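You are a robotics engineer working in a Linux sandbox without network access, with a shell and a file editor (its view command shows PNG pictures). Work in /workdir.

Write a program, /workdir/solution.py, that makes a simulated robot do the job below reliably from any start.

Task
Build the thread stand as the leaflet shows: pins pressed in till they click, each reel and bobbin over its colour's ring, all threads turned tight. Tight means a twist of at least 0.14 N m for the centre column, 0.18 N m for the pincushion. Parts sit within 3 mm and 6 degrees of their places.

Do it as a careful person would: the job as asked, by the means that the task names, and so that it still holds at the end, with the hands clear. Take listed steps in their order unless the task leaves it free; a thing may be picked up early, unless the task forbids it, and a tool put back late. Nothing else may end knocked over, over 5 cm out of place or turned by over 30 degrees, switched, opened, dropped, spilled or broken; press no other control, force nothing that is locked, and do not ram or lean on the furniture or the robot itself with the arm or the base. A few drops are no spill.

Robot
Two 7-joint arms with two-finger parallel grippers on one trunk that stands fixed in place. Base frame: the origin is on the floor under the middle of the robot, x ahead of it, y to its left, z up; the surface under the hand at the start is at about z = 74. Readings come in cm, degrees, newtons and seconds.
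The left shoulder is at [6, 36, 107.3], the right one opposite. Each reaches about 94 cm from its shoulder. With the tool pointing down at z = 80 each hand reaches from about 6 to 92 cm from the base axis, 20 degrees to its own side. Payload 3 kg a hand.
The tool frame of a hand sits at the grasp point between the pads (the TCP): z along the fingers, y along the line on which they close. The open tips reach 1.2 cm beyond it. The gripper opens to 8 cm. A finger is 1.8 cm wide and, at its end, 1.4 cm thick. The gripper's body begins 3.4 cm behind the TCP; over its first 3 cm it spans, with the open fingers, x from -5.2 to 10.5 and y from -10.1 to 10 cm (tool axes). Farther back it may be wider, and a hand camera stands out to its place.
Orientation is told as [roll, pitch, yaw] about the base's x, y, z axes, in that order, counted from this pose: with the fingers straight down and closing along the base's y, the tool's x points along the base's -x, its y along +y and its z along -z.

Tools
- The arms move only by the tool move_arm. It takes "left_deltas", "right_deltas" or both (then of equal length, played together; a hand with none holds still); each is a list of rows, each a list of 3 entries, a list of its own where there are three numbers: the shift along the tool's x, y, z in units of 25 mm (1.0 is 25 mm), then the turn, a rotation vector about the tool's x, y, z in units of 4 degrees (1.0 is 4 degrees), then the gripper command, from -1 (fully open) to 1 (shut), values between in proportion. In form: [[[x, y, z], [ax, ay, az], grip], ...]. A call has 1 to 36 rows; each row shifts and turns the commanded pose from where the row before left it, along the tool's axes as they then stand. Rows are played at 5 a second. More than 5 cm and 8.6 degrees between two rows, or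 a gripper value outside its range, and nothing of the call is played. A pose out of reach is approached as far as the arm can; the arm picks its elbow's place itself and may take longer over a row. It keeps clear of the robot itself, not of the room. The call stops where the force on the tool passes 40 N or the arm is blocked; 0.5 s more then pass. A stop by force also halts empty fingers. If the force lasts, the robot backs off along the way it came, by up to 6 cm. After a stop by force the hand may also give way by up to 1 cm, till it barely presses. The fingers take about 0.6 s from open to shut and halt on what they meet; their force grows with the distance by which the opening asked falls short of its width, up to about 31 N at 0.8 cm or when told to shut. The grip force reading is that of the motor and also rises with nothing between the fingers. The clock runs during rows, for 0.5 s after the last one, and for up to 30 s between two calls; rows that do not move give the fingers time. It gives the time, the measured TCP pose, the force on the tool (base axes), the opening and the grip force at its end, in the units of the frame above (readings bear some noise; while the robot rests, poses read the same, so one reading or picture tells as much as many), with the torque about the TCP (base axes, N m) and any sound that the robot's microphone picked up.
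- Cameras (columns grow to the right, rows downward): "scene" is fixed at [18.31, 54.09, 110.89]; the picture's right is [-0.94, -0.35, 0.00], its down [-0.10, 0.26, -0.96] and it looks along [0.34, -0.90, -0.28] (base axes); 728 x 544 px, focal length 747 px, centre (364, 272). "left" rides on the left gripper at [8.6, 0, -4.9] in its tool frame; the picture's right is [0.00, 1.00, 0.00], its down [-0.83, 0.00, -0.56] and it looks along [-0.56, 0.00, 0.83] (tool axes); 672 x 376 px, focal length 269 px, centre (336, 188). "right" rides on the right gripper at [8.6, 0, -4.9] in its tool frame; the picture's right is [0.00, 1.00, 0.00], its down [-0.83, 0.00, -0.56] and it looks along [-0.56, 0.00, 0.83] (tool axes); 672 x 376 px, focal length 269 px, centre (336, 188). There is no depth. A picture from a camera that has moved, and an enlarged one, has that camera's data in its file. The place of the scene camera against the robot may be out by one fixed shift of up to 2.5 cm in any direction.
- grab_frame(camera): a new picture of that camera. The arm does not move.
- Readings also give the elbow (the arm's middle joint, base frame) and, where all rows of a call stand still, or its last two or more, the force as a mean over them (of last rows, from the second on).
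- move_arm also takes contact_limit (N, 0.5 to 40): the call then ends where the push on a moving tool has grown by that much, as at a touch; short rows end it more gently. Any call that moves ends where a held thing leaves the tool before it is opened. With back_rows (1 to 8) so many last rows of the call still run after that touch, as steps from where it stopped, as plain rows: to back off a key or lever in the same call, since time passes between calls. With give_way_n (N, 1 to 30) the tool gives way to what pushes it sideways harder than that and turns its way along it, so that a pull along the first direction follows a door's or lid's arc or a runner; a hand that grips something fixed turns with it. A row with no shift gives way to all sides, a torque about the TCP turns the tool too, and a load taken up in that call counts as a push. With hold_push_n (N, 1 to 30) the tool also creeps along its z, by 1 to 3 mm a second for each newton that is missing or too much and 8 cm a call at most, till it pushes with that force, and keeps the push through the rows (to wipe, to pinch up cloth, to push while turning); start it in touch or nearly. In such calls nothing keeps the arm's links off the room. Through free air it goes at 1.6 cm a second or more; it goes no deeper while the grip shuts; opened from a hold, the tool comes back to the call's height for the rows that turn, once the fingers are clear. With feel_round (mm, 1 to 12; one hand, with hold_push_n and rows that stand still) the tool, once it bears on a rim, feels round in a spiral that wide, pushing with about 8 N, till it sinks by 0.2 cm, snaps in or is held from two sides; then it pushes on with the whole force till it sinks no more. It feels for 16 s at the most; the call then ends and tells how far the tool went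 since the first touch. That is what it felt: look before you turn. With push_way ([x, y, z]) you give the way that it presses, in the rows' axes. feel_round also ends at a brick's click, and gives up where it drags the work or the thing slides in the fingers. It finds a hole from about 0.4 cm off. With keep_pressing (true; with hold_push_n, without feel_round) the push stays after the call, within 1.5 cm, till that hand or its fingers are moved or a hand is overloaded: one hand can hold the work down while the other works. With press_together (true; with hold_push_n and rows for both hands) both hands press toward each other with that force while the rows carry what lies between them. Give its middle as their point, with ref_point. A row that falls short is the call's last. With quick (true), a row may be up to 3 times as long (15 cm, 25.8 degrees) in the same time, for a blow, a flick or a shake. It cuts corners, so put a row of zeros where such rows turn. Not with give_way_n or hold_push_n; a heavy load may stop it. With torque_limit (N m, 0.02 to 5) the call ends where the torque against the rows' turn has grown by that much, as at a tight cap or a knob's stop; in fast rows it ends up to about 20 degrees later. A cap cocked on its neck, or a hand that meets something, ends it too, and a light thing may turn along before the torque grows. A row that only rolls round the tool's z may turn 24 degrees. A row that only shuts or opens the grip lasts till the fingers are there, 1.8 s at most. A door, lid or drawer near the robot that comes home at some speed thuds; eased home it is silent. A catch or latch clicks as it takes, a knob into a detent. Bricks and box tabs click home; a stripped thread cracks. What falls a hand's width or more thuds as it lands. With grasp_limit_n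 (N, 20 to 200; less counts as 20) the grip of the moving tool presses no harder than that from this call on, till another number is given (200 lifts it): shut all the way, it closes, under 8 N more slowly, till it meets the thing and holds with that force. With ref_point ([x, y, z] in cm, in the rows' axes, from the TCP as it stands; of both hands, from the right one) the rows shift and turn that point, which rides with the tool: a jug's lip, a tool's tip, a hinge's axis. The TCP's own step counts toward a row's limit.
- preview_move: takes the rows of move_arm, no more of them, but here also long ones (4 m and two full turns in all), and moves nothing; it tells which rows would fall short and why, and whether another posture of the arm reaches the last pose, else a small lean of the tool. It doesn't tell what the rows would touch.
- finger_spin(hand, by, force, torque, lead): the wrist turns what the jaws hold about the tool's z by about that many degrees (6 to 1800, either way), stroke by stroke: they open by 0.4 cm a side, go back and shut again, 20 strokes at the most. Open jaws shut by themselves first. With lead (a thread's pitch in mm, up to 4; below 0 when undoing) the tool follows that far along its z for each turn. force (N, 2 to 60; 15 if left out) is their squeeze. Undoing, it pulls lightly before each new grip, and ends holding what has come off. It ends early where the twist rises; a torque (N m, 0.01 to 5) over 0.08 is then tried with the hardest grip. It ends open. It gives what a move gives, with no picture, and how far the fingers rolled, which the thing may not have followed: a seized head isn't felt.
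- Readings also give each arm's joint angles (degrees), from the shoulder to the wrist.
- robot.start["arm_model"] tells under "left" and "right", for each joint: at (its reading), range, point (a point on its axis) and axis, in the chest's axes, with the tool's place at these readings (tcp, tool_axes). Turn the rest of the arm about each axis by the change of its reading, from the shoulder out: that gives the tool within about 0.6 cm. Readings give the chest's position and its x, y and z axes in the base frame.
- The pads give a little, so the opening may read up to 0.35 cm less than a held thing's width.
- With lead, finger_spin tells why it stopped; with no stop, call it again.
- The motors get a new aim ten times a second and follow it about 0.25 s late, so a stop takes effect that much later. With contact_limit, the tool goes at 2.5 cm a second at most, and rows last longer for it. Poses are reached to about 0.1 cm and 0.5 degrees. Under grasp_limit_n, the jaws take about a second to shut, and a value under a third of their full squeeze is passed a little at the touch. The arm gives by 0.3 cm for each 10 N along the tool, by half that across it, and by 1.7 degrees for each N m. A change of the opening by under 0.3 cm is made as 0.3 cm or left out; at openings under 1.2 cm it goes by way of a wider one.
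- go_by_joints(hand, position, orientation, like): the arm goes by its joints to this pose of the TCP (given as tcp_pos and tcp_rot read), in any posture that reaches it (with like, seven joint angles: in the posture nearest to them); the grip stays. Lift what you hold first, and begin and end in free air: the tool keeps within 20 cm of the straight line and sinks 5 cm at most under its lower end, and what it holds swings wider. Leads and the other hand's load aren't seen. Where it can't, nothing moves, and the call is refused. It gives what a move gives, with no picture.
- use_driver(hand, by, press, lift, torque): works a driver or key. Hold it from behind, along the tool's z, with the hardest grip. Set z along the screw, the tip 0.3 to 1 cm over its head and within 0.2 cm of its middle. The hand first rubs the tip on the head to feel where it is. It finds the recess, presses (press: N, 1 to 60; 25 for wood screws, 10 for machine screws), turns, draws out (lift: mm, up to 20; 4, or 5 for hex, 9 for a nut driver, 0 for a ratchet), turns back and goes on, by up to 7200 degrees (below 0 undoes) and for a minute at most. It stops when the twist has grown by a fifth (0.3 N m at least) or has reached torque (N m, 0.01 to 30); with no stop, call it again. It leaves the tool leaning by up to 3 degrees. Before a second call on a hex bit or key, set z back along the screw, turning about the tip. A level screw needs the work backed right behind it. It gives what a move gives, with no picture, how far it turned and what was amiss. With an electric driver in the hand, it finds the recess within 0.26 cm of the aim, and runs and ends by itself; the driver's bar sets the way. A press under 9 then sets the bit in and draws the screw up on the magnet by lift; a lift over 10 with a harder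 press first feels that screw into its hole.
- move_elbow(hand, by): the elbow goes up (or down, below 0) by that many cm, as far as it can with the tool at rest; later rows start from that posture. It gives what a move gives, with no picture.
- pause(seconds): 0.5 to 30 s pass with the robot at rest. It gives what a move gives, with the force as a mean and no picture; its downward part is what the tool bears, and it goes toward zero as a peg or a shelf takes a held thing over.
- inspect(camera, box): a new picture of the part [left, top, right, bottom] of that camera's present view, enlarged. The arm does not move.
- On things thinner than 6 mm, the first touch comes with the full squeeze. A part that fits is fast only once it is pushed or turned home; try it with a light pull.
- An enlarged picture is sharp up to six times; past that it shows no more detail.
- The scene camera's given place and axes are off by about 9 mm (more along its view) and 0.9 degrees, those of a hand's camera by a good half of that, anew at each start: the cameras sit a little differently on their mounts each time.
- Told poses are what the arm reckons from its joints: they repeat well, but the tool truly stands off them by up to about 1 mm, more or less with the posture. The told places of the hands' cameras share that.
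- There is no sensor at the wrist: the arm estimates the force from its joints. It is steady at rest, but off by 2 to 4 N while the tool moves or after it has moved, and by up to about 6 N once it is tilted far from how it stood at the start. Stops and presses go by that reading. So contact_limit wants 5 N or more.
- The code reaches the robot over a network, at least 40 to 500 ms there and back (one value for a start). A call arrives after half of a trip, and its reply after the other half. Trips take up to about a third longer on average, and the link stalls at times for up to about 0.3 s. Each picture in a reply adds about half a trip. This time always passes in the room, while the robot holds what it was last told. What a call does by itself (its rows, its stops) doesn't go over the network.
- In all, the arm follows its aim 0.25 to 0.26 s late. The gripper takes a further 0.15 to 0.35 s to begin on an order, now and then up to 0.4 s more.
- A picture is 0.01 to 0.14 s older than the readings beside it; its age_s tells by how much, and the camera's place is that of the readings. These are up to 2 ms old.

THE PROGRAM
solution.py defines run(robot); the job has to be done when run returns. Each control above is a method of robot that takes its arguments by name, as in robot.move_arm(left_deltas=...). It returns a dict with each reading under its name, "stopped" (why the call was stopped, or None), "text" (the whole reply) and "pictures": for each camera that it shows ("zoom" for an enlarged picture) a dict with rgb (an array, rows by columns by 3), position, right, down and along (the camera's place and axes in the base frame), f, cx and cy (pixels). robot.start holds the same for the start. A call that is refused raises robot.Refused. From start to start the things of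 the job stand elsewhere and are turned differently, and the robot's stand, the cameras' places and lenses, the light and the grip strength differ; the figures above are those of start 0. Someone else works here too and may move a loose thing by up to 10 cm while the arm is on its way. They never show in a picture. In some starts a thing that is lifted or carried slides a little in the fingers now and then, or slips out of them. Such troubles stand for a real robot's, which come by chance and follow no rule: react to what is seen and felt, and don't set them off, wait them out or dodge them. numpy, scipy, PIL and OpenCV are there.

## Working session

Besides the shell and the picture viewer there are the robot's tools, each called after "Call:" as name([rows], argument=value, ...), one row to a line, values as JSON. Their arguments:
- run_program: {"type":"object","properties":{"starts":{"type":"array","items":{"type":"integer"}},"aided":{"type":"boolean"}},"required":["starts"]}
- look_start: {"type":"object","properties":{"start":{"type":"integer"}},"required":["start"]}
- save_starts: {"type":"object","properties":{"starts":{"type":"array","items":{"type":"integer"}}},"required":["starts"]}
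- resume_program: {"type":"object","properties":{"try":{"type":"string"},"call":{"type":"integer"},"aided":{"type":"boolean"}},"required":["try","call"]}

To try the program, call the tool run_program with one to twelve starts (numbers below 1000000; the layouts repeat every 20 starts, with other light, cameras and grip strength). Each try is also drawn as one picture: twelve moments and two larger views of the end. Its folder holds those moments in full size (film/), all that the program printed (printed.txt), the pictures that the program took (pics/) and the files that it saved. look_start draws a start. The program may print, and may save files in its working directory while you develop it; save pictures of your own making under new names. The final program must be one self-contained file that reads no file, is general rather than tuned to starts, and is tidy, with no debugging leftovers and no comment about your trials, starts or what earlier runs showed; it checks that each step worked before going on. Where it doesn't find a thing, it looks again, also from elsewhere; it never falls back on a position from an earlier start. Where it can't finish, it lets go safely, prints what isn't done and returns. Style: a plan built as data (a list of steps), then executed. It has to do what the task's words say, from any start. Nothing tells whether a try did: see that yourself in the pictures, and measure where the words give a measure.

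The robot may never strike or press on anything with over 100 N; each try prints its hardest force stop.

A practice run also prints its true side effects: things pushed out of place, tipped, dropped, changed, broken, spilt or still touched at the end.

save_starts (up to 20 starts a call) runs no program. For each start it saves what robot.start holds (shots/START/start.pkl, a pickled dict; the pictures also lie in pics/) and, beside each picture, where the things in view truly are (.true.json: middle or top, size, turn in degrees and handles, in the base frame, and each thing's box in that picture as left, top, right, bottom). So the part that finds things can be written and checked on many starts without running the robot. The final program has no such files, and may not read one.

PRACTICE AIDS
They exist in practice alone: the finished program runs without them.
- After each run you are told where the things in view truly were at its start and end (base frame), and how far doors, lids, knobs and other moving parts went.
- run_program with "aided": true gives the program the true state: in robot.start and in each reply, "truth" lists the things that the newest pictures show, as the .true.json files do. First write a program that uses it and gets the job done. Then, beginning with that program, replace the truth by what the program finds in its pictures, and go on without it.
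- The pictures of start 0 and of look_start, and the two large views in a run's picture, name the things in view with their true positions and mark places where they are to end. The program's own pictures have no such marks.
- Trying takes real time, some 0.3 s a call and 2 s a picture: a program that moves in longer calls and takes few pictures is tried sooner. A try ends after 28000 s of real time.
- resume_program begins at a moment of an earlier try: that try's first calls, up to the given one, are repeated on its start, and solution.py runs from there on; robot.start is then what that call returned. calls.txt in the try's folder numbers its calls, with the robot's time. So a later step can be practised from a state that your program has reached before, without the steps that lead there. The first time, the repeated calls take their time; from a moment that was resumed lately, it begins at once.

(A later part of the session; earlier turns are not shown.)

```bash
cd /workdir && cat src/40_bench.py
```

```text
# ---------------------------------------------------------------- the bench

SLIDE, SLIDE_AND_TURN = ways((0.5, 0.5, 0)), ways((0.5, 0.5, 0), (0, 0, 5))
FOUND, GONE = 0.42, 0.22


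def standing(pose):
    return pose.axis[2] > 0.95


def stances(shape):
    """The frames in which a turned shape can rest: standing, lying and on its head."""
    slant = 84.5 if shape is PIN else 95 if shape is THIMBLE else 77 if shape is CUSHION else 90
    lying = turn("z", np.arange(0, 360, 12 if shape.size > 2 else 20)) @ turn("y", 180 - slant if shape is PIN else slant)
    if shape is COLUMN:
        return [lying, np.eye(3)]
    if shape is PIN:
        return [lying]
    return [np.eye(3), turn("y", 180)] if shape is DISH else [np.eye(3), lying, turn("y", 180)]


def stud_end_settled(column, pictures):
    """The lying column, turned end for end if its stud shows better at the other end."""
    other = column.posed(column.pose @ Pose((0, 0, 8.5), turn("x", 180)))
    here, there = (judge(Thing(column.name, STUD, one.pose @ Pose((0, 0, 8.8))), pictures).edges for one in (column, other))
    return other if there > max(here + 0.1, 0.15) else column


class Bench:
    """What is where. Riders keep their pose on the base or on the rack; fixed ones can't shift on it."""

    def __init__(self, parts):
        fittings = [Thing("base", BASE), Thing("rack", RACK), Thing("leaflet", LEAFLET), Thing("stud", STUD),
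                    Thing("peg", PEG), Thing("next job", NEXT_JOB)]
        self.things = {thing.name: thing for thing in fittings + parts}
        self.riders = {"stud": ("base", Pose((*CENTRE, DECK))), "peg": ("base", Pose((*PEG_PLACE, DECK)))}
        self.fixed = {"stud", "peg"}
        self.visited = []

    def __getitem__(self, name):
        return self.things[name]

    def put(self, thing):
        self.things[thing.name] = thing
        for name, (carrier, pose) in self.riders.items():
            if carrier == thing.name:
                self.things[name] = self[name].posed(thing.pose and thing.pose @ pose)
        if thing.pose is not None and isinstance(thing.shape, Turned):
            self.visited.append(thing.centre[:2])

    def mount(self, name, carrier, pose):
        self.riders[name] = carrier, pose
        self.put(self[carrier])

    def forget(self, name):
        self.riders.pop(name, None)
        self.put(self[name].posed(None))

    def known(self):
        return [thing for thing in self.things.values() if thing.pose is not None]

    def loose(self):
        return [thing for thing in self.known() if isinstance(thing.shape, Turned) and thing.name not in self.riders]

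    def copy(self):
        twin = Bench([])
        twin.things, twin.riders, twin.visited = dict(self.things), dict(self.riders), list(self.visited)
        return twin

    def cloud(self, *without):
        return np.vstack([np.zeros((1, 3))] + [thing.skin for thing in self.known() if thing.name not in without])

    def cover(self, pictures, *extra):
        for picture in pictures:
            picture.cover([*(thing for thing in self.known() if thing.shape is not NEXT_JOB), *extra])

    def free_holes(self, carrier, places, height):
        poses = [self[carrier].pose @ Pose((*place, height - PIN_FOOT)) for place in places]
        pins = [thing.pose.origin for thing in self.known() if thing.shape is PIN]
        return [pose for pose in poses if all(length((pose.origin - pin) * LEVEL) > 1 for pin in pins)]

    def trials(self, thing, centre, reach):
        """Sets of poses in which to look for the thing, the likeliest first, each with its coarseness and freedom."""
        shape = thing.shape
        if isinstance(shape, Board):
            yaws = {BASE: np.arange(0, 360, 7.5), RACK: np.arange(-90, 90, 6), LEAFLET: np.arange(-30, 31, 2.5)}[shape]
            coarseness = 1.0 if shape is LEAFLET else 0.75
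            freedom = ways((1, 1, 0.02 if shape is RACK else 0.5), (0, 0, 5))
            yield resting(shape, around(centre, reach, coarseness), turn("z", yaws), TABLE), coarseness, freedom
            return
        if shape is PIN:
            holes = self.free_holes("rack", RACK_HOLES, RACK_TOP) + self.free_holes("base", RINGS.values(), DECK)
            if holes:
                yield joined(holes), 0.3, ways((0.3, 0.3, 0.4), (2, 2, 0))
        coarseness = 0.3 if shape is PIN else float(np.clip(0.3 * shape.size, 0.35, 0.7))
        places, others = around(centre, reach, coarseness), cKDTree(self.cloud(thing.name))
        on_deck = (np.abs(self["base"].pose.inverse().at(np.insert(places, 2, TABLE, 1))[:, :2]) < (9.5, 6.6)).all(1)
        for frames in stances(shape):
            for floor, spots in ((TABLE, places[~on_deck]), (TABLE + DECK, places[on_deck])):
                poses = resting(shape, spots, frames, floor)
                if len(poses):
                    poses = poses[others.query(poses.at(shape.middle), distance_upper_bound=3)[0] > 0.3 * min(shape.radius, 1.5)]
                    yield poses, coarseness, SLIDE if frames.ndim == 2 else ways((0.5, 0.5, 0.1), (2, 2, 5))

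    def seek(self, name, pictures, centre, reach):
        """Searches the pictures for the thing within reach of the centre; tells whether it was found."""
        self.forget(name)
        self.cover(pictures)
        best, best_score = None, FOUND
        for poses, coarseness, freedom in self.trials(self[name], centre, reach):
            found, score = search(self[name], poses, pictures, coarseness, freedom)
            if score > best_score:
                best, best_score = found, score
            if best_score > 0.6:
                break
        if best is None:
            return False
        if isinstance(best.shape, Board):
            best = best.posed(Pose(np.append(best.pose.origin[:2], TABLE), best.pose.frame))
        if best.shape is COLUMN and not standing(best.pose):
            best = stud_end_settled(best, pictures)
        self.put(best)
        return True

    def refit(self, name, pictures, reach=1.0):
        """Corrects the thing's pose by the pictures; tells whether they show it near its known place."""
        thing = self[name]
        lying = isinstance(thing.shape, Board) or not standing(thing.pose)
        shifts = Pose(np.insert(around(np.zeros(3), reach, 0.25), 2, 0, 1))
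        turns = [thing.pose.turned(turn("z", angle), thing.centre) for angle in ((-6, -3, 0, 3, 6) if lying else (0,))]
        found, score = search(thing, joined(shifts @ pose for pose in turns), pictures, 0.3, SLIDE_AND_TURN if lying else SLIDE, 2)
        if score < 0.75 * FOUND:
            return False
        self.put(stud_end_settled(found, pictures) if found.shape is COLUMN and lying else found)
        return True

    def missing(self, picture):
        """The names of the loose things that the picture should show but doesn't."""
        loose = [thing for thing in self.known() if thing.name not in self.riders and thing.shape not in (NEXT_JOB, LEAFLET, PIN)]
        near = [(thing.name, judge(thing, [picture])) for thing in loose if length(thing.centre - picture.eye) < 32]
        doubtful = [name for name, match in near if match.shown > 0.75 and merit(match) < GONE]
        return [name for name in doubtful if not self.refit(name, [picture])]

    def track_stand(self, picture):
        """Corrects the base's pose by its rings and by what is fixed on it; tells whether it is there."""
        riders = [self[name] for name in self.fixed]
        self.put(fit(self["base"], [picture], ways((0.3, 0.3, 0), (0, 0, 0.3)), (0.4, 0.2, 0.1, 0.05), riders))
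        matches = [judge(self[name], [picture]) for name in ("base", *self.fixed)]
        weights = [match.shown * (5 if index == 0 else 1) for index, match in enumerate(matches)]
        return sum(weights) < 0.3 or dot(np.array(weights), [match.edges / min(1, match.shown / 0.7 + 1e-6) for match in matches]) > 0.3 * sum(weights)

    def free_spots(self, part):
        """Places on the table, among those where things have stood, with room to set the part down; best first."""
        visited = np.array(self.visited)
        places = lattice(*(spread(low, high, 1.5) for low, high in zip(visited.min(0), visited.max(0))))
        places = places[Delaunay(visited, qhull_options="QJ").find_simplex(places) >= 0]
        cloud = self.cloud(part.name)
        room = cKDTree(cloud[:, :2]).query(places)[0] - part.shape.radius
        cost = length(places - part.centre[:2]) + length(places - self["base"].centre[:2]) - 5 * np.minimum(room, 6)
        spots = []
        for index in np.argsort(cost):
            if room[index] > 1.8 and all(length(places[index] - spot) > 7 for spot in spots):
                spots.append(places[index])
        return [np.append(spot, TABLE) for spot in spots[:8]]
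```

```bash
cd /workdir && cat src/50_planner.py
```

```text
# ---------------------------------------------------------------- choosing grips

# Where the TCP goes on a part's axis when it stands, where it may go when it lies, how far beside
# the axis, the opening that clears the part, and the range of widths that tell it is held.
Grip = namedtuple("Grip", "top sides offsets opening widths reversible")

# Where a part is to go: its pose there, how far above that it meets its pin or hole,
# the gaps that it may drop, and the most that the hand may slant against it.
Goal = namedtuple("Goal", "pose lead gaps steepest", defaults=[180])
Transfer = namedtuple("Transfer", "cost arm part goal pick")

SLANTS = [0] + [sign * size for size in (12, 22, 32, 45, 55, 65, 78, 90, 105, 120, 135) for sign in (1, -1)]
AZIMUTHS = Pose(frame=turn("z", np.arange(0, 360, 10)))
HOVER = 4.0


def roll_of(tools):
    return np.abs(angle_between(tools.frame[..., 1], UP) - 90)


def cost_of(transfer):
    return transfer.cost if transfer else np.inf


def holds(part, grip):
    """The ways to hold the part: how awkward, the hand's slant to its axis, the tool poses, and its pose in the tool."""
    pose, lean = part.pose, angle_between(part.pose.axis, UP)
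    ends = [Pose(pose.origin, turn("z", bearing(pose.axis)) @ turn("y", lean))]
    if grip.reversible and lean > 45:
        ends = ends[:int(lean < 135)] + [ends[0] @ Pose(part.shape.height * UP, turn("x", 180))]
    floor = part.skin[:, 2].min()
    for end in ends:
        if 20 < lean < 160:
            spots = [(0.3 * index + rise, height, rise) for index, height in enumerate(grip.sides) for rise in (0, 0.6)]
        else:
            spots = [(0, grip.top if standing(end) else part.shape.height - grip.top, 0)]
        for (effort, height, rise), offset, slant in product(spots, grip.offsets, SLANTS):
            tools = end @ AZIMUTHS @ Pose((0, offset, height), hand_frame(0, slant))
            level = tools[np.argmin(roll_of(tools) + tools.axis[:, 2])]
            level = level.raised(max(rise, floor + 0.17 - lowest(level, finger_boxes(grip.opening))))
            load = level.inverse() @ end
            tools = end @ AZIMUTHS @ load.inverse()
            tools = tools[(roll_of(tools) < 22) & (tools.axis[:, 2] < -0.6)]
            if len(tools) and hand_room(level[None], grip.opening, part.skin)[0] > 0.15:
                yield effort, slant, tools, load


class Planner:
    """Chooses the arm, the slant and the turn of the hand for moving a part. It shuns poses that have failed."""

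    def __init__(self, bench, arms, grips):
        self.bench, self.arms, self.grips, self.shunned = bench, arms, grips, []

    def costs(self, tools, opening, cloud, rise, target):
        """For each arm and tool pose, what speaks against coming down to it from that rise with the target in sight."""
        cloud = cloud[cloud[:, 2] > lowest(tools, finger_boxes(opening) + BODY).min(initial=np.inf) - 0.1]
        ease = np.array([np.minimum(arm.ease(tools, cloud), arm.ease(tools.raised(rise), cloud)) for arm in self.arms])
        room = np.where((ease > 0).any(0), PLENTY, 0)
        for height in spread(0, rise, 2):
            open_ones = np.flatnonzero(room > 0.2)
            room[open_ones] = np.minimum(room[open_ones], hand_room(tools[open_ones].raised(height), opening, cloud))
        rays = target + unit(tools.raised(rise).at(CAMERA.origin) - target)[:, None] * np.arange(2.5, 12, 0.5)[:, None]
        blind = cKDTree(cloud).query(rays, distance_upper_bound=1)[0].min(1) < 0.8
        costs = 1.5 / (0.2 + np.maximum(room, 0)) + 8 / (5 + np.clip(ease, 0, 45)) + 1.2 * blind + roll_of(tools) / 12
        for pose in self.shunned:
            distance, angle = apart(tools, pose)
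            costs = costs + 2 * ((distance < 2) & (angle < 25))
        return np.where((room > 0.2) & (ease > 0), costs, np.inf)

    def placings(self, load, goal, grip, cloud):
        """The ways to put the load at the goal: tool poses, their gaps, and their cost for each arm."""
        tools = goal.pose @ AZIMUTHS @ load.inverse()
        tools = tools[(roll_of(tools) < 5) & (tools.axis[:, 2] < -0.25)]
        target = goal.pose.origin + goal.lead * UP
        costs = [self.costs(tools.raised(gap), grip.opening, cloud, goal.lead + 1.2 - gap, target) + 2 * gap for gap in goal.gaps]
        return joined(tools.raised(gap) for gap in goal.gaps), np.repeat(goal.gaps, len(tools)), np.hstack(costs)

    def placing(self, arm, goal):
        """The best tool pose and gap for putting the arm's load at the goal, or None."""
        places, gaps, costs = self.placings(arm.load.pose, goal, self.grips[arm.load.name], self.bench.cloud())
        costs = costs[self.arms.index(arm)] + np.abs(wrapped(yaw_of(arm.aim) - yaw_of(places))) / 500
        if costs.min(initial=np.inf) < np.inf:
            return places[costs.argmin()], gaps[costs.argmin()]

    def picks(self, part, grip, *ignored):
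        """The feasible holds on the part, each with its cost for each arm and tool pose."""
        cloud, idle = self.bench.cloud(part.name, *ignored), np.array([[0], [6]])
        picks = [(effort + idle + self.costs(tools, grip.opening, cloud, HOVER, part.centre), slant, tools, load)
                 for effort, slant, tools, load in holds(part, grip)]
        return [pick for pick in picks if pick[0].min() < np.inf]

    def transfer(self, part, grip, goal, picks=None):
        """The best way to move the part to the goal in one grip, or None."""
        cloud, best = self.bench.cloud(part.name), None
        ideal = 90 if not standing(goal.pose) else 0 if standing(part.pose) else 45
        picks = [(costs + abs(abs(slant) - ideal) / 20 + (slant != ideal == 0), tools, load)
                 for costs, slant, tools, load in (self.picks(part, grip) if picks is None else picks) if abs(slant) <= goal.steepest]
        for pick_costs, tools, load in sorted(picks, key=lambda pick: pick[0].min()):
            if pick_costs.min() + 0.8 > cost_of(best):
                break
            places, _, place_costs = self.placings(load, goal, grip, cloud)
            swings = np.abs(wrapped(yaw_of(tools)[:, None] - yaw_of(places))) / 500
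            total = pick_costs[:, :, None] + place_costs[:, None, :] + swings
            if total.min(initial=np.inf) < cost_of(best):
                arm, pick, _ = np.unravel_index(total.argmin(), total.shape)
                best = Transfer(total.min(), self.arms[arm], part, goal, tools[pick])
        return best

    def stops(self, part):
        """Goals at which the part can be put down on its way: those where it stands, and those where it lies."""
        spots, cloud = self.bench.free_spots(part), cKDTree(self.bench.cloud(part.name)[:, :2])
        if part.shape is PIN:
            uprights = [Goal(hole, PIN_FOOT, (0.1,)) for hole in self.bench.free_holes("rack", RACK_HOLES, RACK_TOP)]
        else:
            uprights = [Goal(Pose(spot), 0, (0, 0.25)) for spot in spots]
        beds = [resting(part.shape, spot[None, :2], turn("z", heading) @ turn("y", 90), TABLE)[0]
                for spot in spots for heading in (0, 50, -50, 100) if not standing(part.pose)]
        return uprights, [Goal(bed, 0, (0.1, 0.5)) for bed in beds if cloud.query(bed.at(part.shape.skin)[:, :2])[0].min() > 1.5]

    def relay(self, part, grip, onward):
        """The transfer to the best stop on the way, or None; onward tells the cost of going on with the part standing there."""
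        picks, (uprights, beds) = self.picks(part, grip), self.stops(part)
        best, best_cost, patience = None, np.inf, 6
        for stop in uprights + beds:
            first, there = self.transfer(part, grip, stop, picks), part.posed(stop.pose)
            if cost_of(first) + 2 < best_cost:
                if standing(stop.pose):
                    cost = first.cost + onward(there)
                else:
                    again = self.picks(there, grip)
                    cost = first.cost + 3 + min(cost_of(self.transfer(there, grip, upright, again)) for upright in uprights[:3])
                best, best_cost = (first, cost) if cost < best_cost else (best, best_cost)
            patience -= best is not None
            if best_cost < 6.5 or patience < 0:
                break
        return best

    def onward(self, grip, goal):
        return lambda part: cost_of(self.transfer(part, grip, goal))

    def next_move(self, part, goal):
        """The transfer that takes the part to its goal or nearer to it, or else takes a neighbour out of its way."""
        grip = self.grips[part.name]
        move = self.transfer(part, grip, goal) or self.relay(part, grip, self.onward(grip, goal))
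        for neighbour in sorted(self.bench.loose(), key=lambda thing: length(thing.centre - part.centre))[1:4]:
            if not move and neighbour.name in self.grips and self.picks(part, grip, neighbour.name):
                move = self.relay(neighbour, self.grips[neighbour.name], lambda there: max(0, 18 - length(there.centre - part.centre)))
        if not move:
            raise Trouble(f"no grip on the {part.name} leads to its place")
        return move

    def viewpoint(self, arm, target, distance, yaw, tilt):
        """The free pose, nearest to the one wished for, from which the arm's camera looks at the target."""
        changes = lattice([0, 4, 8, 14, 22], np.arange(-180, 180, 20), [0, -10, 10, -20, 20, -35, -50])
        changes = changes[np.argsort(np.abs(changes) @ [1 / 4, 1 / 25, 1 / 10], kind="stable")]
        hands = Pose(frame=hand_frame(yaw + changes[:, 1], tilt + changes[:, 2]))
        cameras = hands @ CAMERA
        tools = hands.shifted(target - (distance + changes[:, :1]) * cameras.axis - cameras.origin)
        cloud = self.bench.cloud()
        for index in np.flatnonzero((arm.ease(tools, cloud) > 6) & (tools.height > TABLE + 10) & (cameras.axis[:, 2] < -0.45)):
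            if hand_room(tools[index:index + 1], arm.opening, cloud)[0] > 2:
                return tools[index]
        raise Trouble(f"the {arm.side} arm finds no place to look from")
```

```bash
cd /workdir && cat src/60_job.py; cat dev/tail.py; cat dev/common.py; cat dev/log.sh dev/ov.py
```

```text
# ---------------------------------------------------------------- the job

# A part, how it is gripped, its seat on the base (place and height), the height at which it meets
# its pin, stud or hole, how it is finished there, and for a thread the torque in N m.
Step = namedtuple("Step", "part shape grip place height entry finish torque", defaults=[None])

COLUMN_GRIP = Grip(8.7, (5.8, 4.3, 2.8), (0,), 4.4, (1.9, 3.5), False)
PIN_GRIP = Grip(6.7, (4.5, 3.0, 6.0), (0,), 1.8, (0.2, 0.8), False)
REEL_GRIP = Grip(3.8, (3.2, 2.1), (0,), 4.4, (2.6, 3.5), True)
BOBBIN_GRIP = Grip(1.4, (1.2, 0.6), (0,), 3.3, (1.6, 2.4), True)
THIMBLE_GRIP = Grip(2.4, (1.9, 1.2), (0,), 2.9, (1.0, 2.0), False)
DISH_GRIP = Grip(2.05, (2.05,), (4.6, -4.6), 2.2, (0.2, 0.8), False)
CUSHION_GRIP = Grip(3.2, (3.0,), (0,), 5.4, (2.4, 4.5), False)
PIN_TIP, COLUMN_TIP = DECK - PIN_FOOT + PIN.height, DECK + COLUMN.height

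PLAN = [
    Step("centre column", COLUMN, COLUMN_GRIP, CENTRE, DECK, DECK + STUD.height, "screw", 0.25),
    *[Step(f"pin for the {colour} ring", PIN, PIN_GRIP, place, DECK - PIN_FOOT, DECK, "click") for colour, place in RINGS.items()],
    *[Step(f"{colour} reel", reel_shape(colour), REEL_GRIP, place, 2.45, PIN_TIP, "rest") for colour, place in RINGS.items()],
    *[Step(f"{colour} bobbin", bobbin_shape(colour), BOBBIN_GRIP, place, 6.65, PIN_TIP, "rest") for colour, place in RINGS.items()],
    Step("thimble", THIMBLE, THIMBLE_GRIP, PEG_PLACE, DECK, DECK + PEG.height, "rest"),
    Step("button dish", DISH, DISH_GRIP, CENTRE, 10.7, COLUMN_TIP, "rest"),
    Step("pincushion", CUSHION, CUSHION_GRIP, CENTRE, 11.15, COLUMN_TIP, "screw", 0.3),
]

# For each way of finishing: the gaps that the part may drop, and the most that the hand may slant.
FINISHES = {"rest": ((0.1, 0.5, 0.9), 65), "click": ((0,), 12), "screw": ((0,), 0)}
# Looks over the bench before anything is known, as TCP place, yaw and tilt.
FIRST_LOOKS = [((41, -36, 107), 0, 0), ((41, -4, 107), 0, 0), ((48, -22, 107), 0, 15), ((44, -48, 107), 25, -5)]
# Closer looks, as a place on the table seen from the rack, distance, yaw and tilt.
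CLOSER_LOOKS = [((x, y), distance, 0, tilt) for x, distance, tilt, sweep in ((-11, 27, 30, (5, -18, -41)), (7, 30, 15, (-41, -18, 5)))
                for y in sweep]
THREAD_PITCH = 1.25
ATTEMPTS = 10


class Job:
    """Carries out the steps, checking each one."""

    def __init__(self, robot):
        self.arms = [Arm(robot, "right"), Arm(robot, "left")]
        self.bench = Bench([Thing(step.part, step.shape) for step in PLAN])
        self.grips = {step.part: step.grip for step in PLAN}
        self.planner = Planner(self.bench, self.arms, self.grips)

    # ------------------------------------------------------------ looking

    def look(self, points=None):
        picture = self.arm.picture(points)
        load = self.arm.load
        self.bench.cover([picture], *([load.posed(self.arm.pose @ load.pose)] if load else []))
        return picture

    def look_at(self, target, distance, yaw, tilt, points=None):
        self.arm.travel(self.planner.viewpoint(self.arm, target, distance, yaw, tilt), self.bench.cloud())
        return self.look(points)

    def closer_looks(self, yaw=0):
        rack = self.bench["rack"].pose
        return [self.look_at(rack.at((*place, 0)), distance, yaw + turned, tilt) for place, distance, turned, tilt in CLOSER_LOOKS]

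    def calibrate_camera(self, earlier=()):
        """Finds the mount error and the colour cast of the working arm's camera."""
        base, arm = self.bench["base"], self.arm
        heading = bearing(base.centre - arm.shoulder)
        pictures = [*earlier] + [self.look_at(base.centre, distance, heading + yaw, tilt, base.skin)
                                 for distance, yaw, tilt in ((20, -75, -5), (27, 0, 15), (20, 75, -5))]
        self.bench.cover(pictures)
        showing = [picture for picture in pictures if picture.shows(base.skin, "base").mean() > 0.5]
        arm.mount, base = calibrate(base, showing)
        if judge(base, showing).edges < 0.6:
            raise Trouble("the base's rings don't match from one picture to the next")
        arm.balance = colour_balance(base, pictures)
        for picture in pictures:
            picture.remount(arm.mount)
            picture.rebalance(arm.balance)
        self.bench.put(base)
        return pictures

    def survey(self):
        """Finds the base, the rack, the leaflet and the parts."""
        bench, pictures = self.bench, []
        for arm in self.arms:
            arm.glide(arm.aim.raised(max(0, 106 - arm.aim.height)), 3)
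        self.use(self.arms[0])
        for place, yaw, tilt in FIRST_LOOKS:
            self.arm.travel(Pose(place, hand_frame(yaw, tilt)), bench.cloud(), 0)
            pictures.append(self.look())
            if (len(pictures) > 1 and bench.seek("base", pictures, np.array([58, -22]), 36)
                    and bench.seek("rack", pictures, bench["base"].centre, 40)
                    and bench.seek("leaflet", pictures, bench["rack"].pose.at((25, -22, 0)), 22)):
                break
        else:
            raise Trouble("the base, the rack and the leaflet are not all in sight")
        bench.put(bench["next job"].posed(bench["rack"].pose))
        pictures = self.calibrate_camera(pictures + self.closer_looks())
        bench.refit("leaflet", pictures, 2)
        if not bench.refit("rack", pictures, 2):
            raise Trouble("the rack is not where it first seemed to be")
        pins = [step.part for step in PLAN if step.shape is PIN]
        for name, hole in zip(pins, RACK_HOLES):
            bench.mount(name, "rack", Pose((*hole, RACK_TOP - PIN_FOOT)))
        for step in sorted(PLAN, key=lambda step: -step.shape.radius):
            if step.part not in pins:
                bench.seek(step.part, pictures, bench["rack"].pose.at((0, -18, 0)), 44)
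        self.use(self.arms[1])
        self.calibrate_camera()

    def find(self, name, near):
        """Looks for a thing round its last place, from more and more sides, and then all over the bench."""
        bench, pictures = self.bench, []
        target = np.append(near[:2], TABLE)
        heading = bearing(target - self.arm.shoulder)
        for distance, yaw, tilt in ((28, 0, 25), (28, 60, 10), (28, -60, 10)):
            pictures.append(self.look_at(target, distance, heading + yaw, tilt))
            if bench[name].shape is PIN:
                bench.refit("rack", pictures) or bench.seek("rack", pictures, bench["rack"].centre, 13)
            if len(pictures) > 1 and bench.seek(name, pictures, target, 15):
                return
        if not bench.seek(name, pictures + self.closer_looks(), bench["rack"].pose.at((0, -18, 0)), 44):
            raise Trouble(f"the {name} is nowhere in sight")

    def catch_up(self, names, picture):
        """Finds the things that have left their places, and says so."""
        places = {name: self.bench[name].centre for name in names}
        for name in names:
            self.bench.forget(name)
        for name, place in places.items():
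            if not self.bench.seek(name, [picture], place, 12):
                self.find(name, place)
        if names:
            raise Trouble(f"not in the expected place: {', '.join(names)}")

    def use(self, arm):
        """Makes this arm the working one, with the other out of its way."""
        for other in self.arms:
            if other is not arm and apart(other.pose, other.home)[0] > 5:
                other.travel(other.home, self.bench.cloud())
        self.arm = arm

    # ------------------------------------------------------------ handling

    def pick(self, transfer):
        self.use(transfer.arm)
        arm, bench, name, tool = self.arm, self.bench, transfer.part.name, transfer.pick
        grip = self.grips[name]
        arm.travel(tool.raised(HOVER), bench.cloud(), grip.opening)
        picture = self.look()
        bench.riders.pop(name, None)
        self.catch_up([name] if not bench.refit(name, [picture]) else bench.missing(picture), picture)
        part = bench[name]
        tool = part.pose @ transfer.part.pose.inverse() @ tool
        if apart(part.pose, transfer.part.pose)[1] > 12 or hand_room(tool[None], grip.opening, bench.cloud(name))[0] < 0.1:
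            raise Trouble(f"the {name} lies otherwise than the grip was planned for")
        arm.glide(tool.raised(HOVER))
        arm.glide(tool, contact_limit=10)
        if apart(arm.pose, tool)[0] > 0.4:
            self.planner.shunned.append(tool)
            raise Trouble(f"the fingers don't get down to the {name}")
        arm.grip(0)
        if not grip.widths[0] < arm.width < grip.widths[1]:
            arm.grip(grip.opening)
            self.planner.shunned.append(tool)
            raise Trouble(f"the fingers missed the {name}")
        held = arm.pose.inverse() @ part.pose
        arm.load = part.posed(held.shifted((0, (tool.inverse() @ part.pose).origin[1] - held.origin[1], 0)))
        bench.forget(name)

    def tool_for(self, pose):
        """The tool pose, turned as little as can be, that brings the load's foot and axis to this pose."""
        held = self.arm.pose @ self.arm.load.pose
        rotation = spin(unit(np.cross(held.axis, pose.axis)) * angle_between(held.axis, pose.axis))
        return self.arm.pose.turned(rotation, held.origin).shifted(pose.origin - held.origin)

    def measure_load(self, picture):
        """Corrects the load's pose in the fingers, where it may have slid or swung."""
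        arm = self.arm
        tool, held = arm.pose, arm.load.posed(arm.pose @ arm.load.pose)
        steady = fit(held, [picture], ways((0.2, 0.2, 0.003), (0.05, 0.3, 0.02), tool.frame), (0.3, 0.15, 0.08, 0.05))
        slips = lattice(spread(-0.9, 0.9, 0.3), spread(-0.3, 1.5, 0.3), spread(-20, 20, 4))
        poses = tool @ Pose(np.insert(slips[:, :2], 1, 0, 1), turn("y", slips[:, 2])) @ arm.load.pose
        slid, score = search(held, poses, [picture], 0.3, ways((0.3, 0.2, 0.3), (0.3, 4, 0.3), tool.frame), 2)
        steady_score = merit(judge(steady, [picture]))
        if max(score, steady_score) > GONE:
            arm.load = held.posed(tool.inverse() @ (slid if score > steady_score + 0.03 else steady).pose)

    def line_up(self, goal):
        """Brings the load just over its goal, seeing both in one picture; gives the goal as it is seen now."""
        arm, bench = self.arm, self.bench
        on_base = bench["base"].pose.inverse() @ goal.pose
        mounted = (np.abs(on_base.origin[:2]) < (9.5, 6.6)).all()
        for _ in range(4):
            mouth = goal.pose.raised(goal.lead)
            picture = self.look(np.vstack([arm.pose.at(arm.load.skin), mouth.at(circle(3, 0, 8))]))
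            self.measure_load(picture)
            if mounted:
                if not bench.track_stand(picture):
                    raise Trouble("the base is not where it was")
                goal = goal._replace(pose=bench["base"].pose @ on_base)
            tool = self.tool_for(goal.pose.raised(goal.lead + 0.5))
            shift, angle = length((tool.origin - arm.pose.origin) * LEVEL), apart(tool, arm.pose)[1]
            if shift < 0.35 and angle < 3:
                break
            arm.glide(self.tool_for(goal.pose.raised(goal.lead + 1.2)))
        arm.settle(tool)
        return goal

    def above(self, goal):
        """How far the load's foot is above its goal."""
        return (self.arm.pose @ self.arm.load.pose).height - goal.pose.height

    def lower(self, goal, gap):
        """Lowers the load straight down until it touches something or is that gap above its goal."""
        self.arm.glide(self.arm.aim.raised(gap - self.above(goal)), 0.2, contact_limit=7)

    def engage(self, goal, gap):
        """Gets the load onto its pin or into its hole; gives the goal as it was last seen."""
        arm = self.arm
        for attempt in range(4):
            goal = self.line_up(goal)
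            self.lower(goal, gap)
            if attempt and self.above(goal) > goal.lead - 0.3:
                arm.rest(4, hold_push_n=8, feel_round=4)
            if self.above(goal) < max(goal.lead - 0.3, gap + 0.15):
                return goal
            arm.glide(arm.aim.raised(goal.lead + 1.4 - self.above(goal)))
        raise Trouble(f"the {arm.load.name} doesn't go in")

    def let_go(self):
        arm = self.arm
        load, arm.load = arm.load, None
        self.bench.put(load.posed(arm.pose @ load.pose))
        arm.grip(self.grips[load.name].opening)

    def carry(self, goal, place, gap):
        """Takes the load to just over its goal."""
        self.arm.travel(place.raised(goal.lead + 1.2 - gap), self.bench.cloud())

    def set_down(self, *wished):
        """Puts the load down on the way, at the goal wished for or else wherever there is room."""
        arm = self.arm
        name = arm.load.name
        for goal in chain(wished, *self.planner.stops(arm.load.posed(arm.pose @ arm.load.pose))):
            if placing := self.planner.placing(arm, goal):
                break
        else:
            raise Trouble(f"there is no place to put the {name} down")
        place, gap = placing
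        self.carry(goal, place, gap)
        if standing(goal.pose):
            self.engage(goal, gap - 0.1)
        else:
            arm.glide(place, 0.2, contact_limit=7)
        self.let_go()
        if standing(goal.pose):
            self.bench.put(self.bench[name].posed(goal.pose))

    # ------------------------------------------------------------ finishing

    def rest(self, step, goal, gap):
        for _ in range(2):
            if self.above(goal) > gap + 0.25:
                self.lower(goal, gap)
        self.let_go()

    def click(self, step, goal, gap):
        for force in (20, 26, 32):
            reply = self.arm.rest(8, hold_push_n=min(force, 30))
            if "snap" in reply["text"]:
                break
        self.let_go()

    def screw(self, step, goal, gap):
        arm = self.arm
        load, arm.load = arm.load, None
        self.bench.put(load.posed(goal.pose))
        for _ in range(5):
            reply = arm.call("finger_spin", hand=arm.side, by=720, force=20, torque=step.torque, lead=THREAD_PITCH)
            arm.opening = arm.width
            if reply["stopped"]:
                break
        arm.grip(step.grip.opening)

    def seat(self, step):
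        return Goal(self.bench["base"].pose @ Pose((*step.place, step.height)), step.entry - step.height, *FINISHES[step.finish])

    def early_move(self, step):
        """A transfer that gets the step's part out of a place where the stand would wall it in; or None."""
        later = Planner(self.bench.copy(), self.arms, self.grips)
        for earlier in PLAN[:PLAN.index(step)]:
            later.bench.mount(earlier.part, "base", Pose((*earlier.place, earlier.height)))
        part = self.bench[step.part]
        cost_now, cost_later = (min((pick[0].min() for pick in planner.picks(part, step.grip)), default=np.inf)
                                for planner in (self.planner, later))
        if cost_later > max(cost_now + 1, 3):
            return self.planner.relay(part, step.grip, later.onward(step.grip, self.seat(step)))

    def is_seated(self, step):
        """Whether a picture from above the hand's last place shows the part on its seat."""
        arm, bench = self.arm, self.bench
        goal = self.seat(step)
        bench.put(bench[step.part].posed(goal.pose))
        arm.glide(arm.aim.raised(3.5), 1)
        picture = self.look(np.vstack([bench[step.part].skin, goal.pose.at(circle(3, 0, 8))]))
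        bench.track_stand(picture)
        part = bench[step.part].posed(self.seat(step).pose)
        seen = fit(part, [picture], ways((0.02, 0.02, 0.3)), (0.3, 0.15, 0.06))
        print("seated?", judge(seen, [picture]), seen.centre - part.centre)
        return merit(judge(seen, [picture])) > 0.3 and length(seen.centre - part.centre) < 0.3

    def attempt(self, step):
        """Moves the part to its seat, or one stop nearer to it; tells whether it is seated."""
        bench, goal = self.bench, self.seat(step)
        if not self.arm.load:
            if bench[step.part].pose is None:
                self.find(step.part, self.arm.pose.origin)
            transfer = self.planner.next_move(bench[step.part], goal)
            self.pick(transfer)
            if transfer.goal is not goal:
                self.set_down(transfer.goal)
                return False
        placing = self.arm.load.name == step.part and self.planner.placing(self.arm, goal)
        if not placing:
            self.set_down()
            return False
        place, gap = placing
        self.carry(goal, place, gap)
        goal = self.engage(goal, gap)
        getattr(self, step.finish)(step, goal, gap)
        if not self.is_seated(step):
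            print("NOT SEATED")
        bench.mount(step.part, "base", Pose((*step.place, step.height)))
        if step.finish != "rest":
            bench.fixed.add(step.part)
        return True

    def carry_out(self, step):
        for _ in range(ATTEMPTS):
            try:
                if self.attempt(step):
                    return
            except Trouble as trouble:
                print(f"{step.part}: {trouble}")
        raise Trouble(f"the {step.part} could not be fitted")


def run(robot):
    job = Job(robot)
    job.survey()
    for step in PLAN:
        if job.bench[step.part] in job.bench.loose() and (transfer := job.early_move(step)):
            job.pick(transfer)
            job.set_down(transfer.goal)
    for step in PLAN:
        job.carry_out(step)
    job.arm.travel(job.arm.home, job.bench.cloud())


# ================= DEV TAIL
import time as _time, pickle as _pickle, traceback as _tb, os as _os, re as _re
from PIL import Image as _Im, ImageDraw as _Dr
np.set_printoptions(precision=2, suppress=True, linewidth=200)
_S = dict(n=0, t=0, t0=_time.time(), job=None, pend=[], pics=0, truth={}, recs=[])
def _f(v, d=2): return '[' + ' '.join(f'{x:.{d}f}' for x in np.ravel(v)) + ']'
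def _tilt(t): return np.degrees(np.arctan2(t.frame[2, 0], -t.frame[2, 2]))
def _p(p): return 'None' if p is None else f'{_f(p.origin)} ax{_f(p.axis)}'
def _flush():
    job = _S['job']
    for n, tag, pic, arm, tool in _S['pend']:
        things = [t for t in job.bench.known() if hasattr(t.shape, 'marks')]
        if arm.load: things.append(arm.load.posed(tool @ arm.load.pose))
        k = 1.5
        im = _Im.fromarray(np.clip(pic.raw, 0, 255).astype(np.uint8)).resize(tuple(int(v * k) for v in pic.size), _Im.LANCZOS); d = _Dr.Draw(im)
        for t in things:
            m = t.shape.marks(t.pose, pic.eye, 0.15); W = t.pose.at(m.points)
            px, _ = pic.project(W); ok = pic.shows(W, t.name)
            for (u, v), w in zip((px[ok] + 0.5) * k, m.weights[ok]): d.point([u, v], fill=(0, 255, 0) if w > 0.9 else (255, 0, 255))
        d.text((3, 3), f'{n} {tag}', fill=(255, 255, 255))
        im.save(f'o{n:03d}.jpg', quality=85)
    _S['pend'] = []
class _Robot:
    def __init__(s, r): s._r = r; s.start = r.start; s.Refused = r.Refused
    def __getattr__(s, name):
        def call(**kw):
            if name not in ('grab_frame', 'inspect'): _flush()
            _S['n'] += 1
            r = getattr(s._r, name)(**kw)
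            for t in r.get('truth', []) or []: _S['truth'][t['name']] = t
            if name in ('grab_frame', 'inspect'):
                _S['shot'] = {k: v for k, v in list(r['pictures'].values())[0].items() if k != 'rgb'}
                return r
            side = 'left' if 'left_deltas' in kw or kw.get('hand') == 'left' else 'right' if name != 'pause' else _S['job'].arm.side
            rows = len(kw.get(side + '_deltas', [])); opts = {k: v for k, v in kw.items() if 'deltas' not in k and k != 'hand'}
            extra = [l for l in r['text'].split('\n') if not _re.match(r'(t|left_\w+( angles)?|right_\w+( angles)?|chest \w+):', l) and "picture" not in l and l.strip() and "mean force" not in l and "allow a turn" not in l]
            print(f"  {_S['n']:3d} t{r.get('t', 0):.0f} {side[0]} {name[:6]}{rows or ''} {opts or ''} {_f(r[side + '_tcp_pos'])} {_f(r[side + '_tcp_rot'], 1)} F{_f(r[side + '_ft_force'], 0)} w{r[side + '_grip_width']:.2f} J{_f(r[side + '_joint angles'], 0)} {' | '.join(extra)[:400]}")
            return r
        return call
def _wrap(cls, name, show=None):
    old = getattr(cls, name)
    def new(self, *a, **k):
        t0 = _time.time(); r = old(self, *a, **k)
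        print(f'   {name}', show(self, r, *a) if show else '', f'({_time.time() - t0:.0f}s)' if _time.time() - t0 > 3 else '')
        return r
    setattr(cls, name, new)
_init = Job.__init__
def _i(self, robot): _init(self, robot); _S['job'] = self
Job.__init__ = _i
_look = Job.look
def _l(self, points=None):
    pic = _look(self, points); import sys
    tag = sys._getframe(1).f_code.co_name + '/' + sys._getframe(2).f_code.co_name
    _S['pend'].append((_S['n'], tag, pic, self.arm, self.arm.pose)); print(f"  {_S['n']:3d} picture {tag}")
    dump = lambda p: None if p is None else (np.array(p.origin), np.array(p.frame))
    a = self.arm; b = self.bench
    _S['recs'].append(dict(n=_S['n'], tag=tag, shot=_S['shot'], side=a.side, mount=a.mount, balance=a.balance, tool=dump(a.pose), width=a.width,
        load=a.load and (a.load.name, dump(a.load.pose)), things={n: dump(t.pose) for n, t in b.things.items()},
        riders={n: (c, dump(p)) for n, (c, p) in b.riders.items()}, fixed=set(b.fixed), truth=dict(_S['truth'])))
    return pic
Job.look = _l
_wrap(Bench, 'seek', lambda s, r, n, *a: f'{n} {r} {_p(s[n].pose)}' + (f' {_f(judge(s[n], a[0]))}' if r else ''))
_wrap(Bench, 'refit', lambda s, r, n, *a: f'{n} {r} {_p(s[n].pose)} {_f(judge(s[n], a[0]))}')
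_wrap(Bench, 'track_stand', lambda s, r, p: f"{r} {_f(s['base'].pose.origin)} {bearing(s['base'].pose.frame[:, 0]):.1f} " + ' '.join(_f(np.array(judge(s[n], [p]))[[0, 2]]) for n in ('base', *sorted(s.fixed))))
_wrap(Job, 'calibrate_camera', lambda s, r, *a: f"{s.arm.side} {_f(s.arm.mount)} {_f(s.arm.balance)} base {_f(s.bench['base'].pose.origin)} {bearing(s.bench['base'].pose.frame[:, 0]):.1f}")
_wrap(Job, 'measure_load', lambda s, r, p: f'{_p(s.arm.load.pose)} {_f(judge(s.arm.load.posed(s.arm.pose @ s.arm.load.pose), [p]))}')
_wrap(Job, 'pick', lambda s, r, t: f'{t.part.name} held {_p(s.arm.load.pose)}')
_wrap(Job, 'lower', lambda s, r, g, gap: f'above {s.above(g):.2f} lead {g.lead:.2f} gap {gap:.2f}')
_wrap(Planner, 'next_move', lambda s, t, p, g: f"{t.part.name} {t.arm.side} cost {t.cost:.1f} yaw {wrapped(yaw_of(t.pick)):.0f} tilt {_tilt(t.pick):.0f} roll {roll_of(t.pick):.0f} {'direct' if t.goal is g else 'RELAY ' + _p(t.goal.pose)}")
_co = Job.carry_out
def _c(self, step):
    print(f"=== {step.part} call {_S['n']} wall {_time.time() - _S['t0']:.0f}")
    return _co(self, step)
Job.carry_out = _c
_run = run
def run(robot):
    try: _run(_Robot(robot))
    except Exception: print(_tb.format_exc())
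    _flush(); _pickle.dump(_S['recs'], open('recs.pkl', 'wb'))
    print(f"=== END calls {_S['n']} wall {_time.time() - _S['t0']:.0f}")
import sys,time,pickle,glob,os; sys.path.insert(0,'/workdir/dev'); sys.path.insert(0,'/workdir')
from sol import *
from PIL import Image, ImageDraw
from montage import montage
def overlay(pic,things,scale=1,spacing=0.12,color=(0,255,0),mask=False):
    rgb=pic.raw.copy()
    if mask:
        near=np.min(list(pic.layers.values()),0).repeat(2,0).repeat(2,1)[:pic.size[1],:pic.size[0]]; rgb[np.isfinite(near)]*=0.6
    im=Image.fromarray(np.clip(rgb,0,255).astype(np.uint8)).resize(tuple(int(v*scale) for v in pic.size),Image.LANCZOS); d=ImageDraw.Draw(im)
    for t in things:
        if t is None or t.pose is None or not hasattr(t.shape,'marks'): continue
        m=t.shape.marks(t.pose,pic.eye,spacing); W=t.pose.at(m.points)
        px,dep=pic.project(W); ok=pic.shows(W,t.name)
        for (u,v),w,o in zip((px+0.5)*scale,m.weights,ok):
            if o: d.point([u,v],fill=color if w>0.9 else (255,0,255))
    return im
SH={'centre column':COLUMN,'reel pin':PIN,'thimble':THIMBLE,'button dish':DISH,'pincushion':CUSHION}
for h in RINGS: SH[h+' reel']=reel_shape(h); SH[h+' bobbin']=bobbin_shape(h)
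def truth_thing(t):
    n=t['name']; c=np.array(t['centre'],float); sh=SH.get(n)
    if sh is None: return None
    fr=turn('z',t['yaw'])@turn('y',t['tilt'])
    o=c-fr@sh.middle
    if t['tilt']==0 and abs(o[2]-74)<0.15: o[2]=74
    return Thing(n,sh,Pose(o,fr))
def load(f):
    D=pickle.load(open(f,'rb')); w=8 if '009_' in f else 0
    D['pics']=[(k,Picture(s,np.zeros(6),(1,1,1),fingers_at(Pose(*tp),w))) for k,s,tp in D['shots']]
    return D
def loadcal(f):
    D=load(f); mount,bal=pickle.load(open(f.replace('data.pkl','cal.pkl'),'rb'))
    for k,p in D['pics']: p.remount(mount); p.rebalance(bal)
    D['W']={n:Pose(o,fr) for n,o,fr in pickle.load(open(f.replace('data.pkl','world.pkl'),'rb'))}
    D['P']=lambda *ks:[p for k,p in D['pics'] if k in ks]
    return D
def crop(p,things,c,r=48,scale=3):
    u,v=p.project(c)[0]; return overlay(p,things,scale,0.25).crop(tuple(int(scale*x) for x in (u-r,v-r,u+r,v+r)))

def plan_view(b,marks=(),title='',k=6):
    im=Image.new('RGB',(90*k,70*k),'white'); d=ImageDraw.Draw(im)
    xy=lambda p:((25-p[1])*k,(97-p[0])*k)
    for t in b.known():
        for p in t.skin:
            g=int(np.clip((p[2]-74)*20,0,255)); d.point(xy(p),fill=(g,100,255-g))
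    for p in marks:
        u,v=xy(p); d.ellipse([u-3,v-3,u+3,v+3],outline='red')
    d.text((3,3),title,fill='black'); return im
def grid(ims,cols,path):
    w=max(i.width for i in ims); h=max(i.height for i in ims); rows=(len(ims)+cols-1)//cols
    G=Image.new('RGB',(w*cols,h*rows),'gray')
    for n,i in enumerate(ims): G.paste(i,(n%cols*w,n//cols*h))
    G.save(path)

def recs(run):
    import json
    run=glob.glob(f'/workdir/runs/{run}*')[0]; out={}
    for r in pickle.load(open(run+'/recs.pkl','rb')):
        r['dir']=run; out[r['n']]=r
    files={}
    for j in glob.glob(run+'/pics/*.json'):
        if 'true' in j: continue
        d=json.load(open(j)); files[(tuple(d['position']),round(d['f'],1),d.get('age_s'))]=j[:-5]+'.png'
    for r in out.values():
        s=r['shot']; r['file']=files.get((tuple(s['position']),round(s['f'],1),s.get('age_s')))
    return out
def rec_pic(r,mount=None,balance=None):
    shot=dict(r['shot'],rgb=np.array(Image.open(r['file']).convert('RGB')))
    return Picture(shot,r['mount'] if mount is None else mount,r['balance'] if balance is None else balance,fingers_at(Pose(*r['tool']),r['width']))
def rec_bench(r):
    b=Bench([Thing(s.part,s.shape) for s in PLAN])
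    for n,p in r['things'].items(): b.put(b[n].posed(p and Pose(*p)))
    b.riders={n:(c,Pose(*p)) for n,(c,p) in r['riders'].items()}; b.fixed=set(r['fixed'])
    return b
def rec_load(r,b): return r['load'] and b[r['load'][0]].posed(Pose(*r['load'][1]))
#!/bin/bash
sed -E 's/ ?\|? ?(left|right)_mean force: \[[^]]*\]//g; s/ ?\|? ?(left|right) joints allow[^]]*\]//g; s/np.float64//g' "$1/printed.txt"
# ov.py RUN n1 n2 ... : grid of overlay pictures
import sys,glob
from PIL import Image
run=glob.glob(f'/workdir/runs/{sys.argv[1]}*')[0]; ns=[int(a) for a in sys.argv[2:]]
ims=[Image.open(f'{run}/o{n:03d}.jpg') for n in ns]; cols=1 if len(ims)==1 else 2 if len(ims)<=6 else 3
w,h=(1008,564) if cols<3 else (672,376)
G=Image.new('RGB',(w*cols,h*((len(ims)+cols-1)//cols)))
for i,m in enumerate(ims): G.paste(m.resize((w,h),Image.LANCZOS),(i%cols*w,i//cols*h))
G.save('/workdir/pics/a.png')
```

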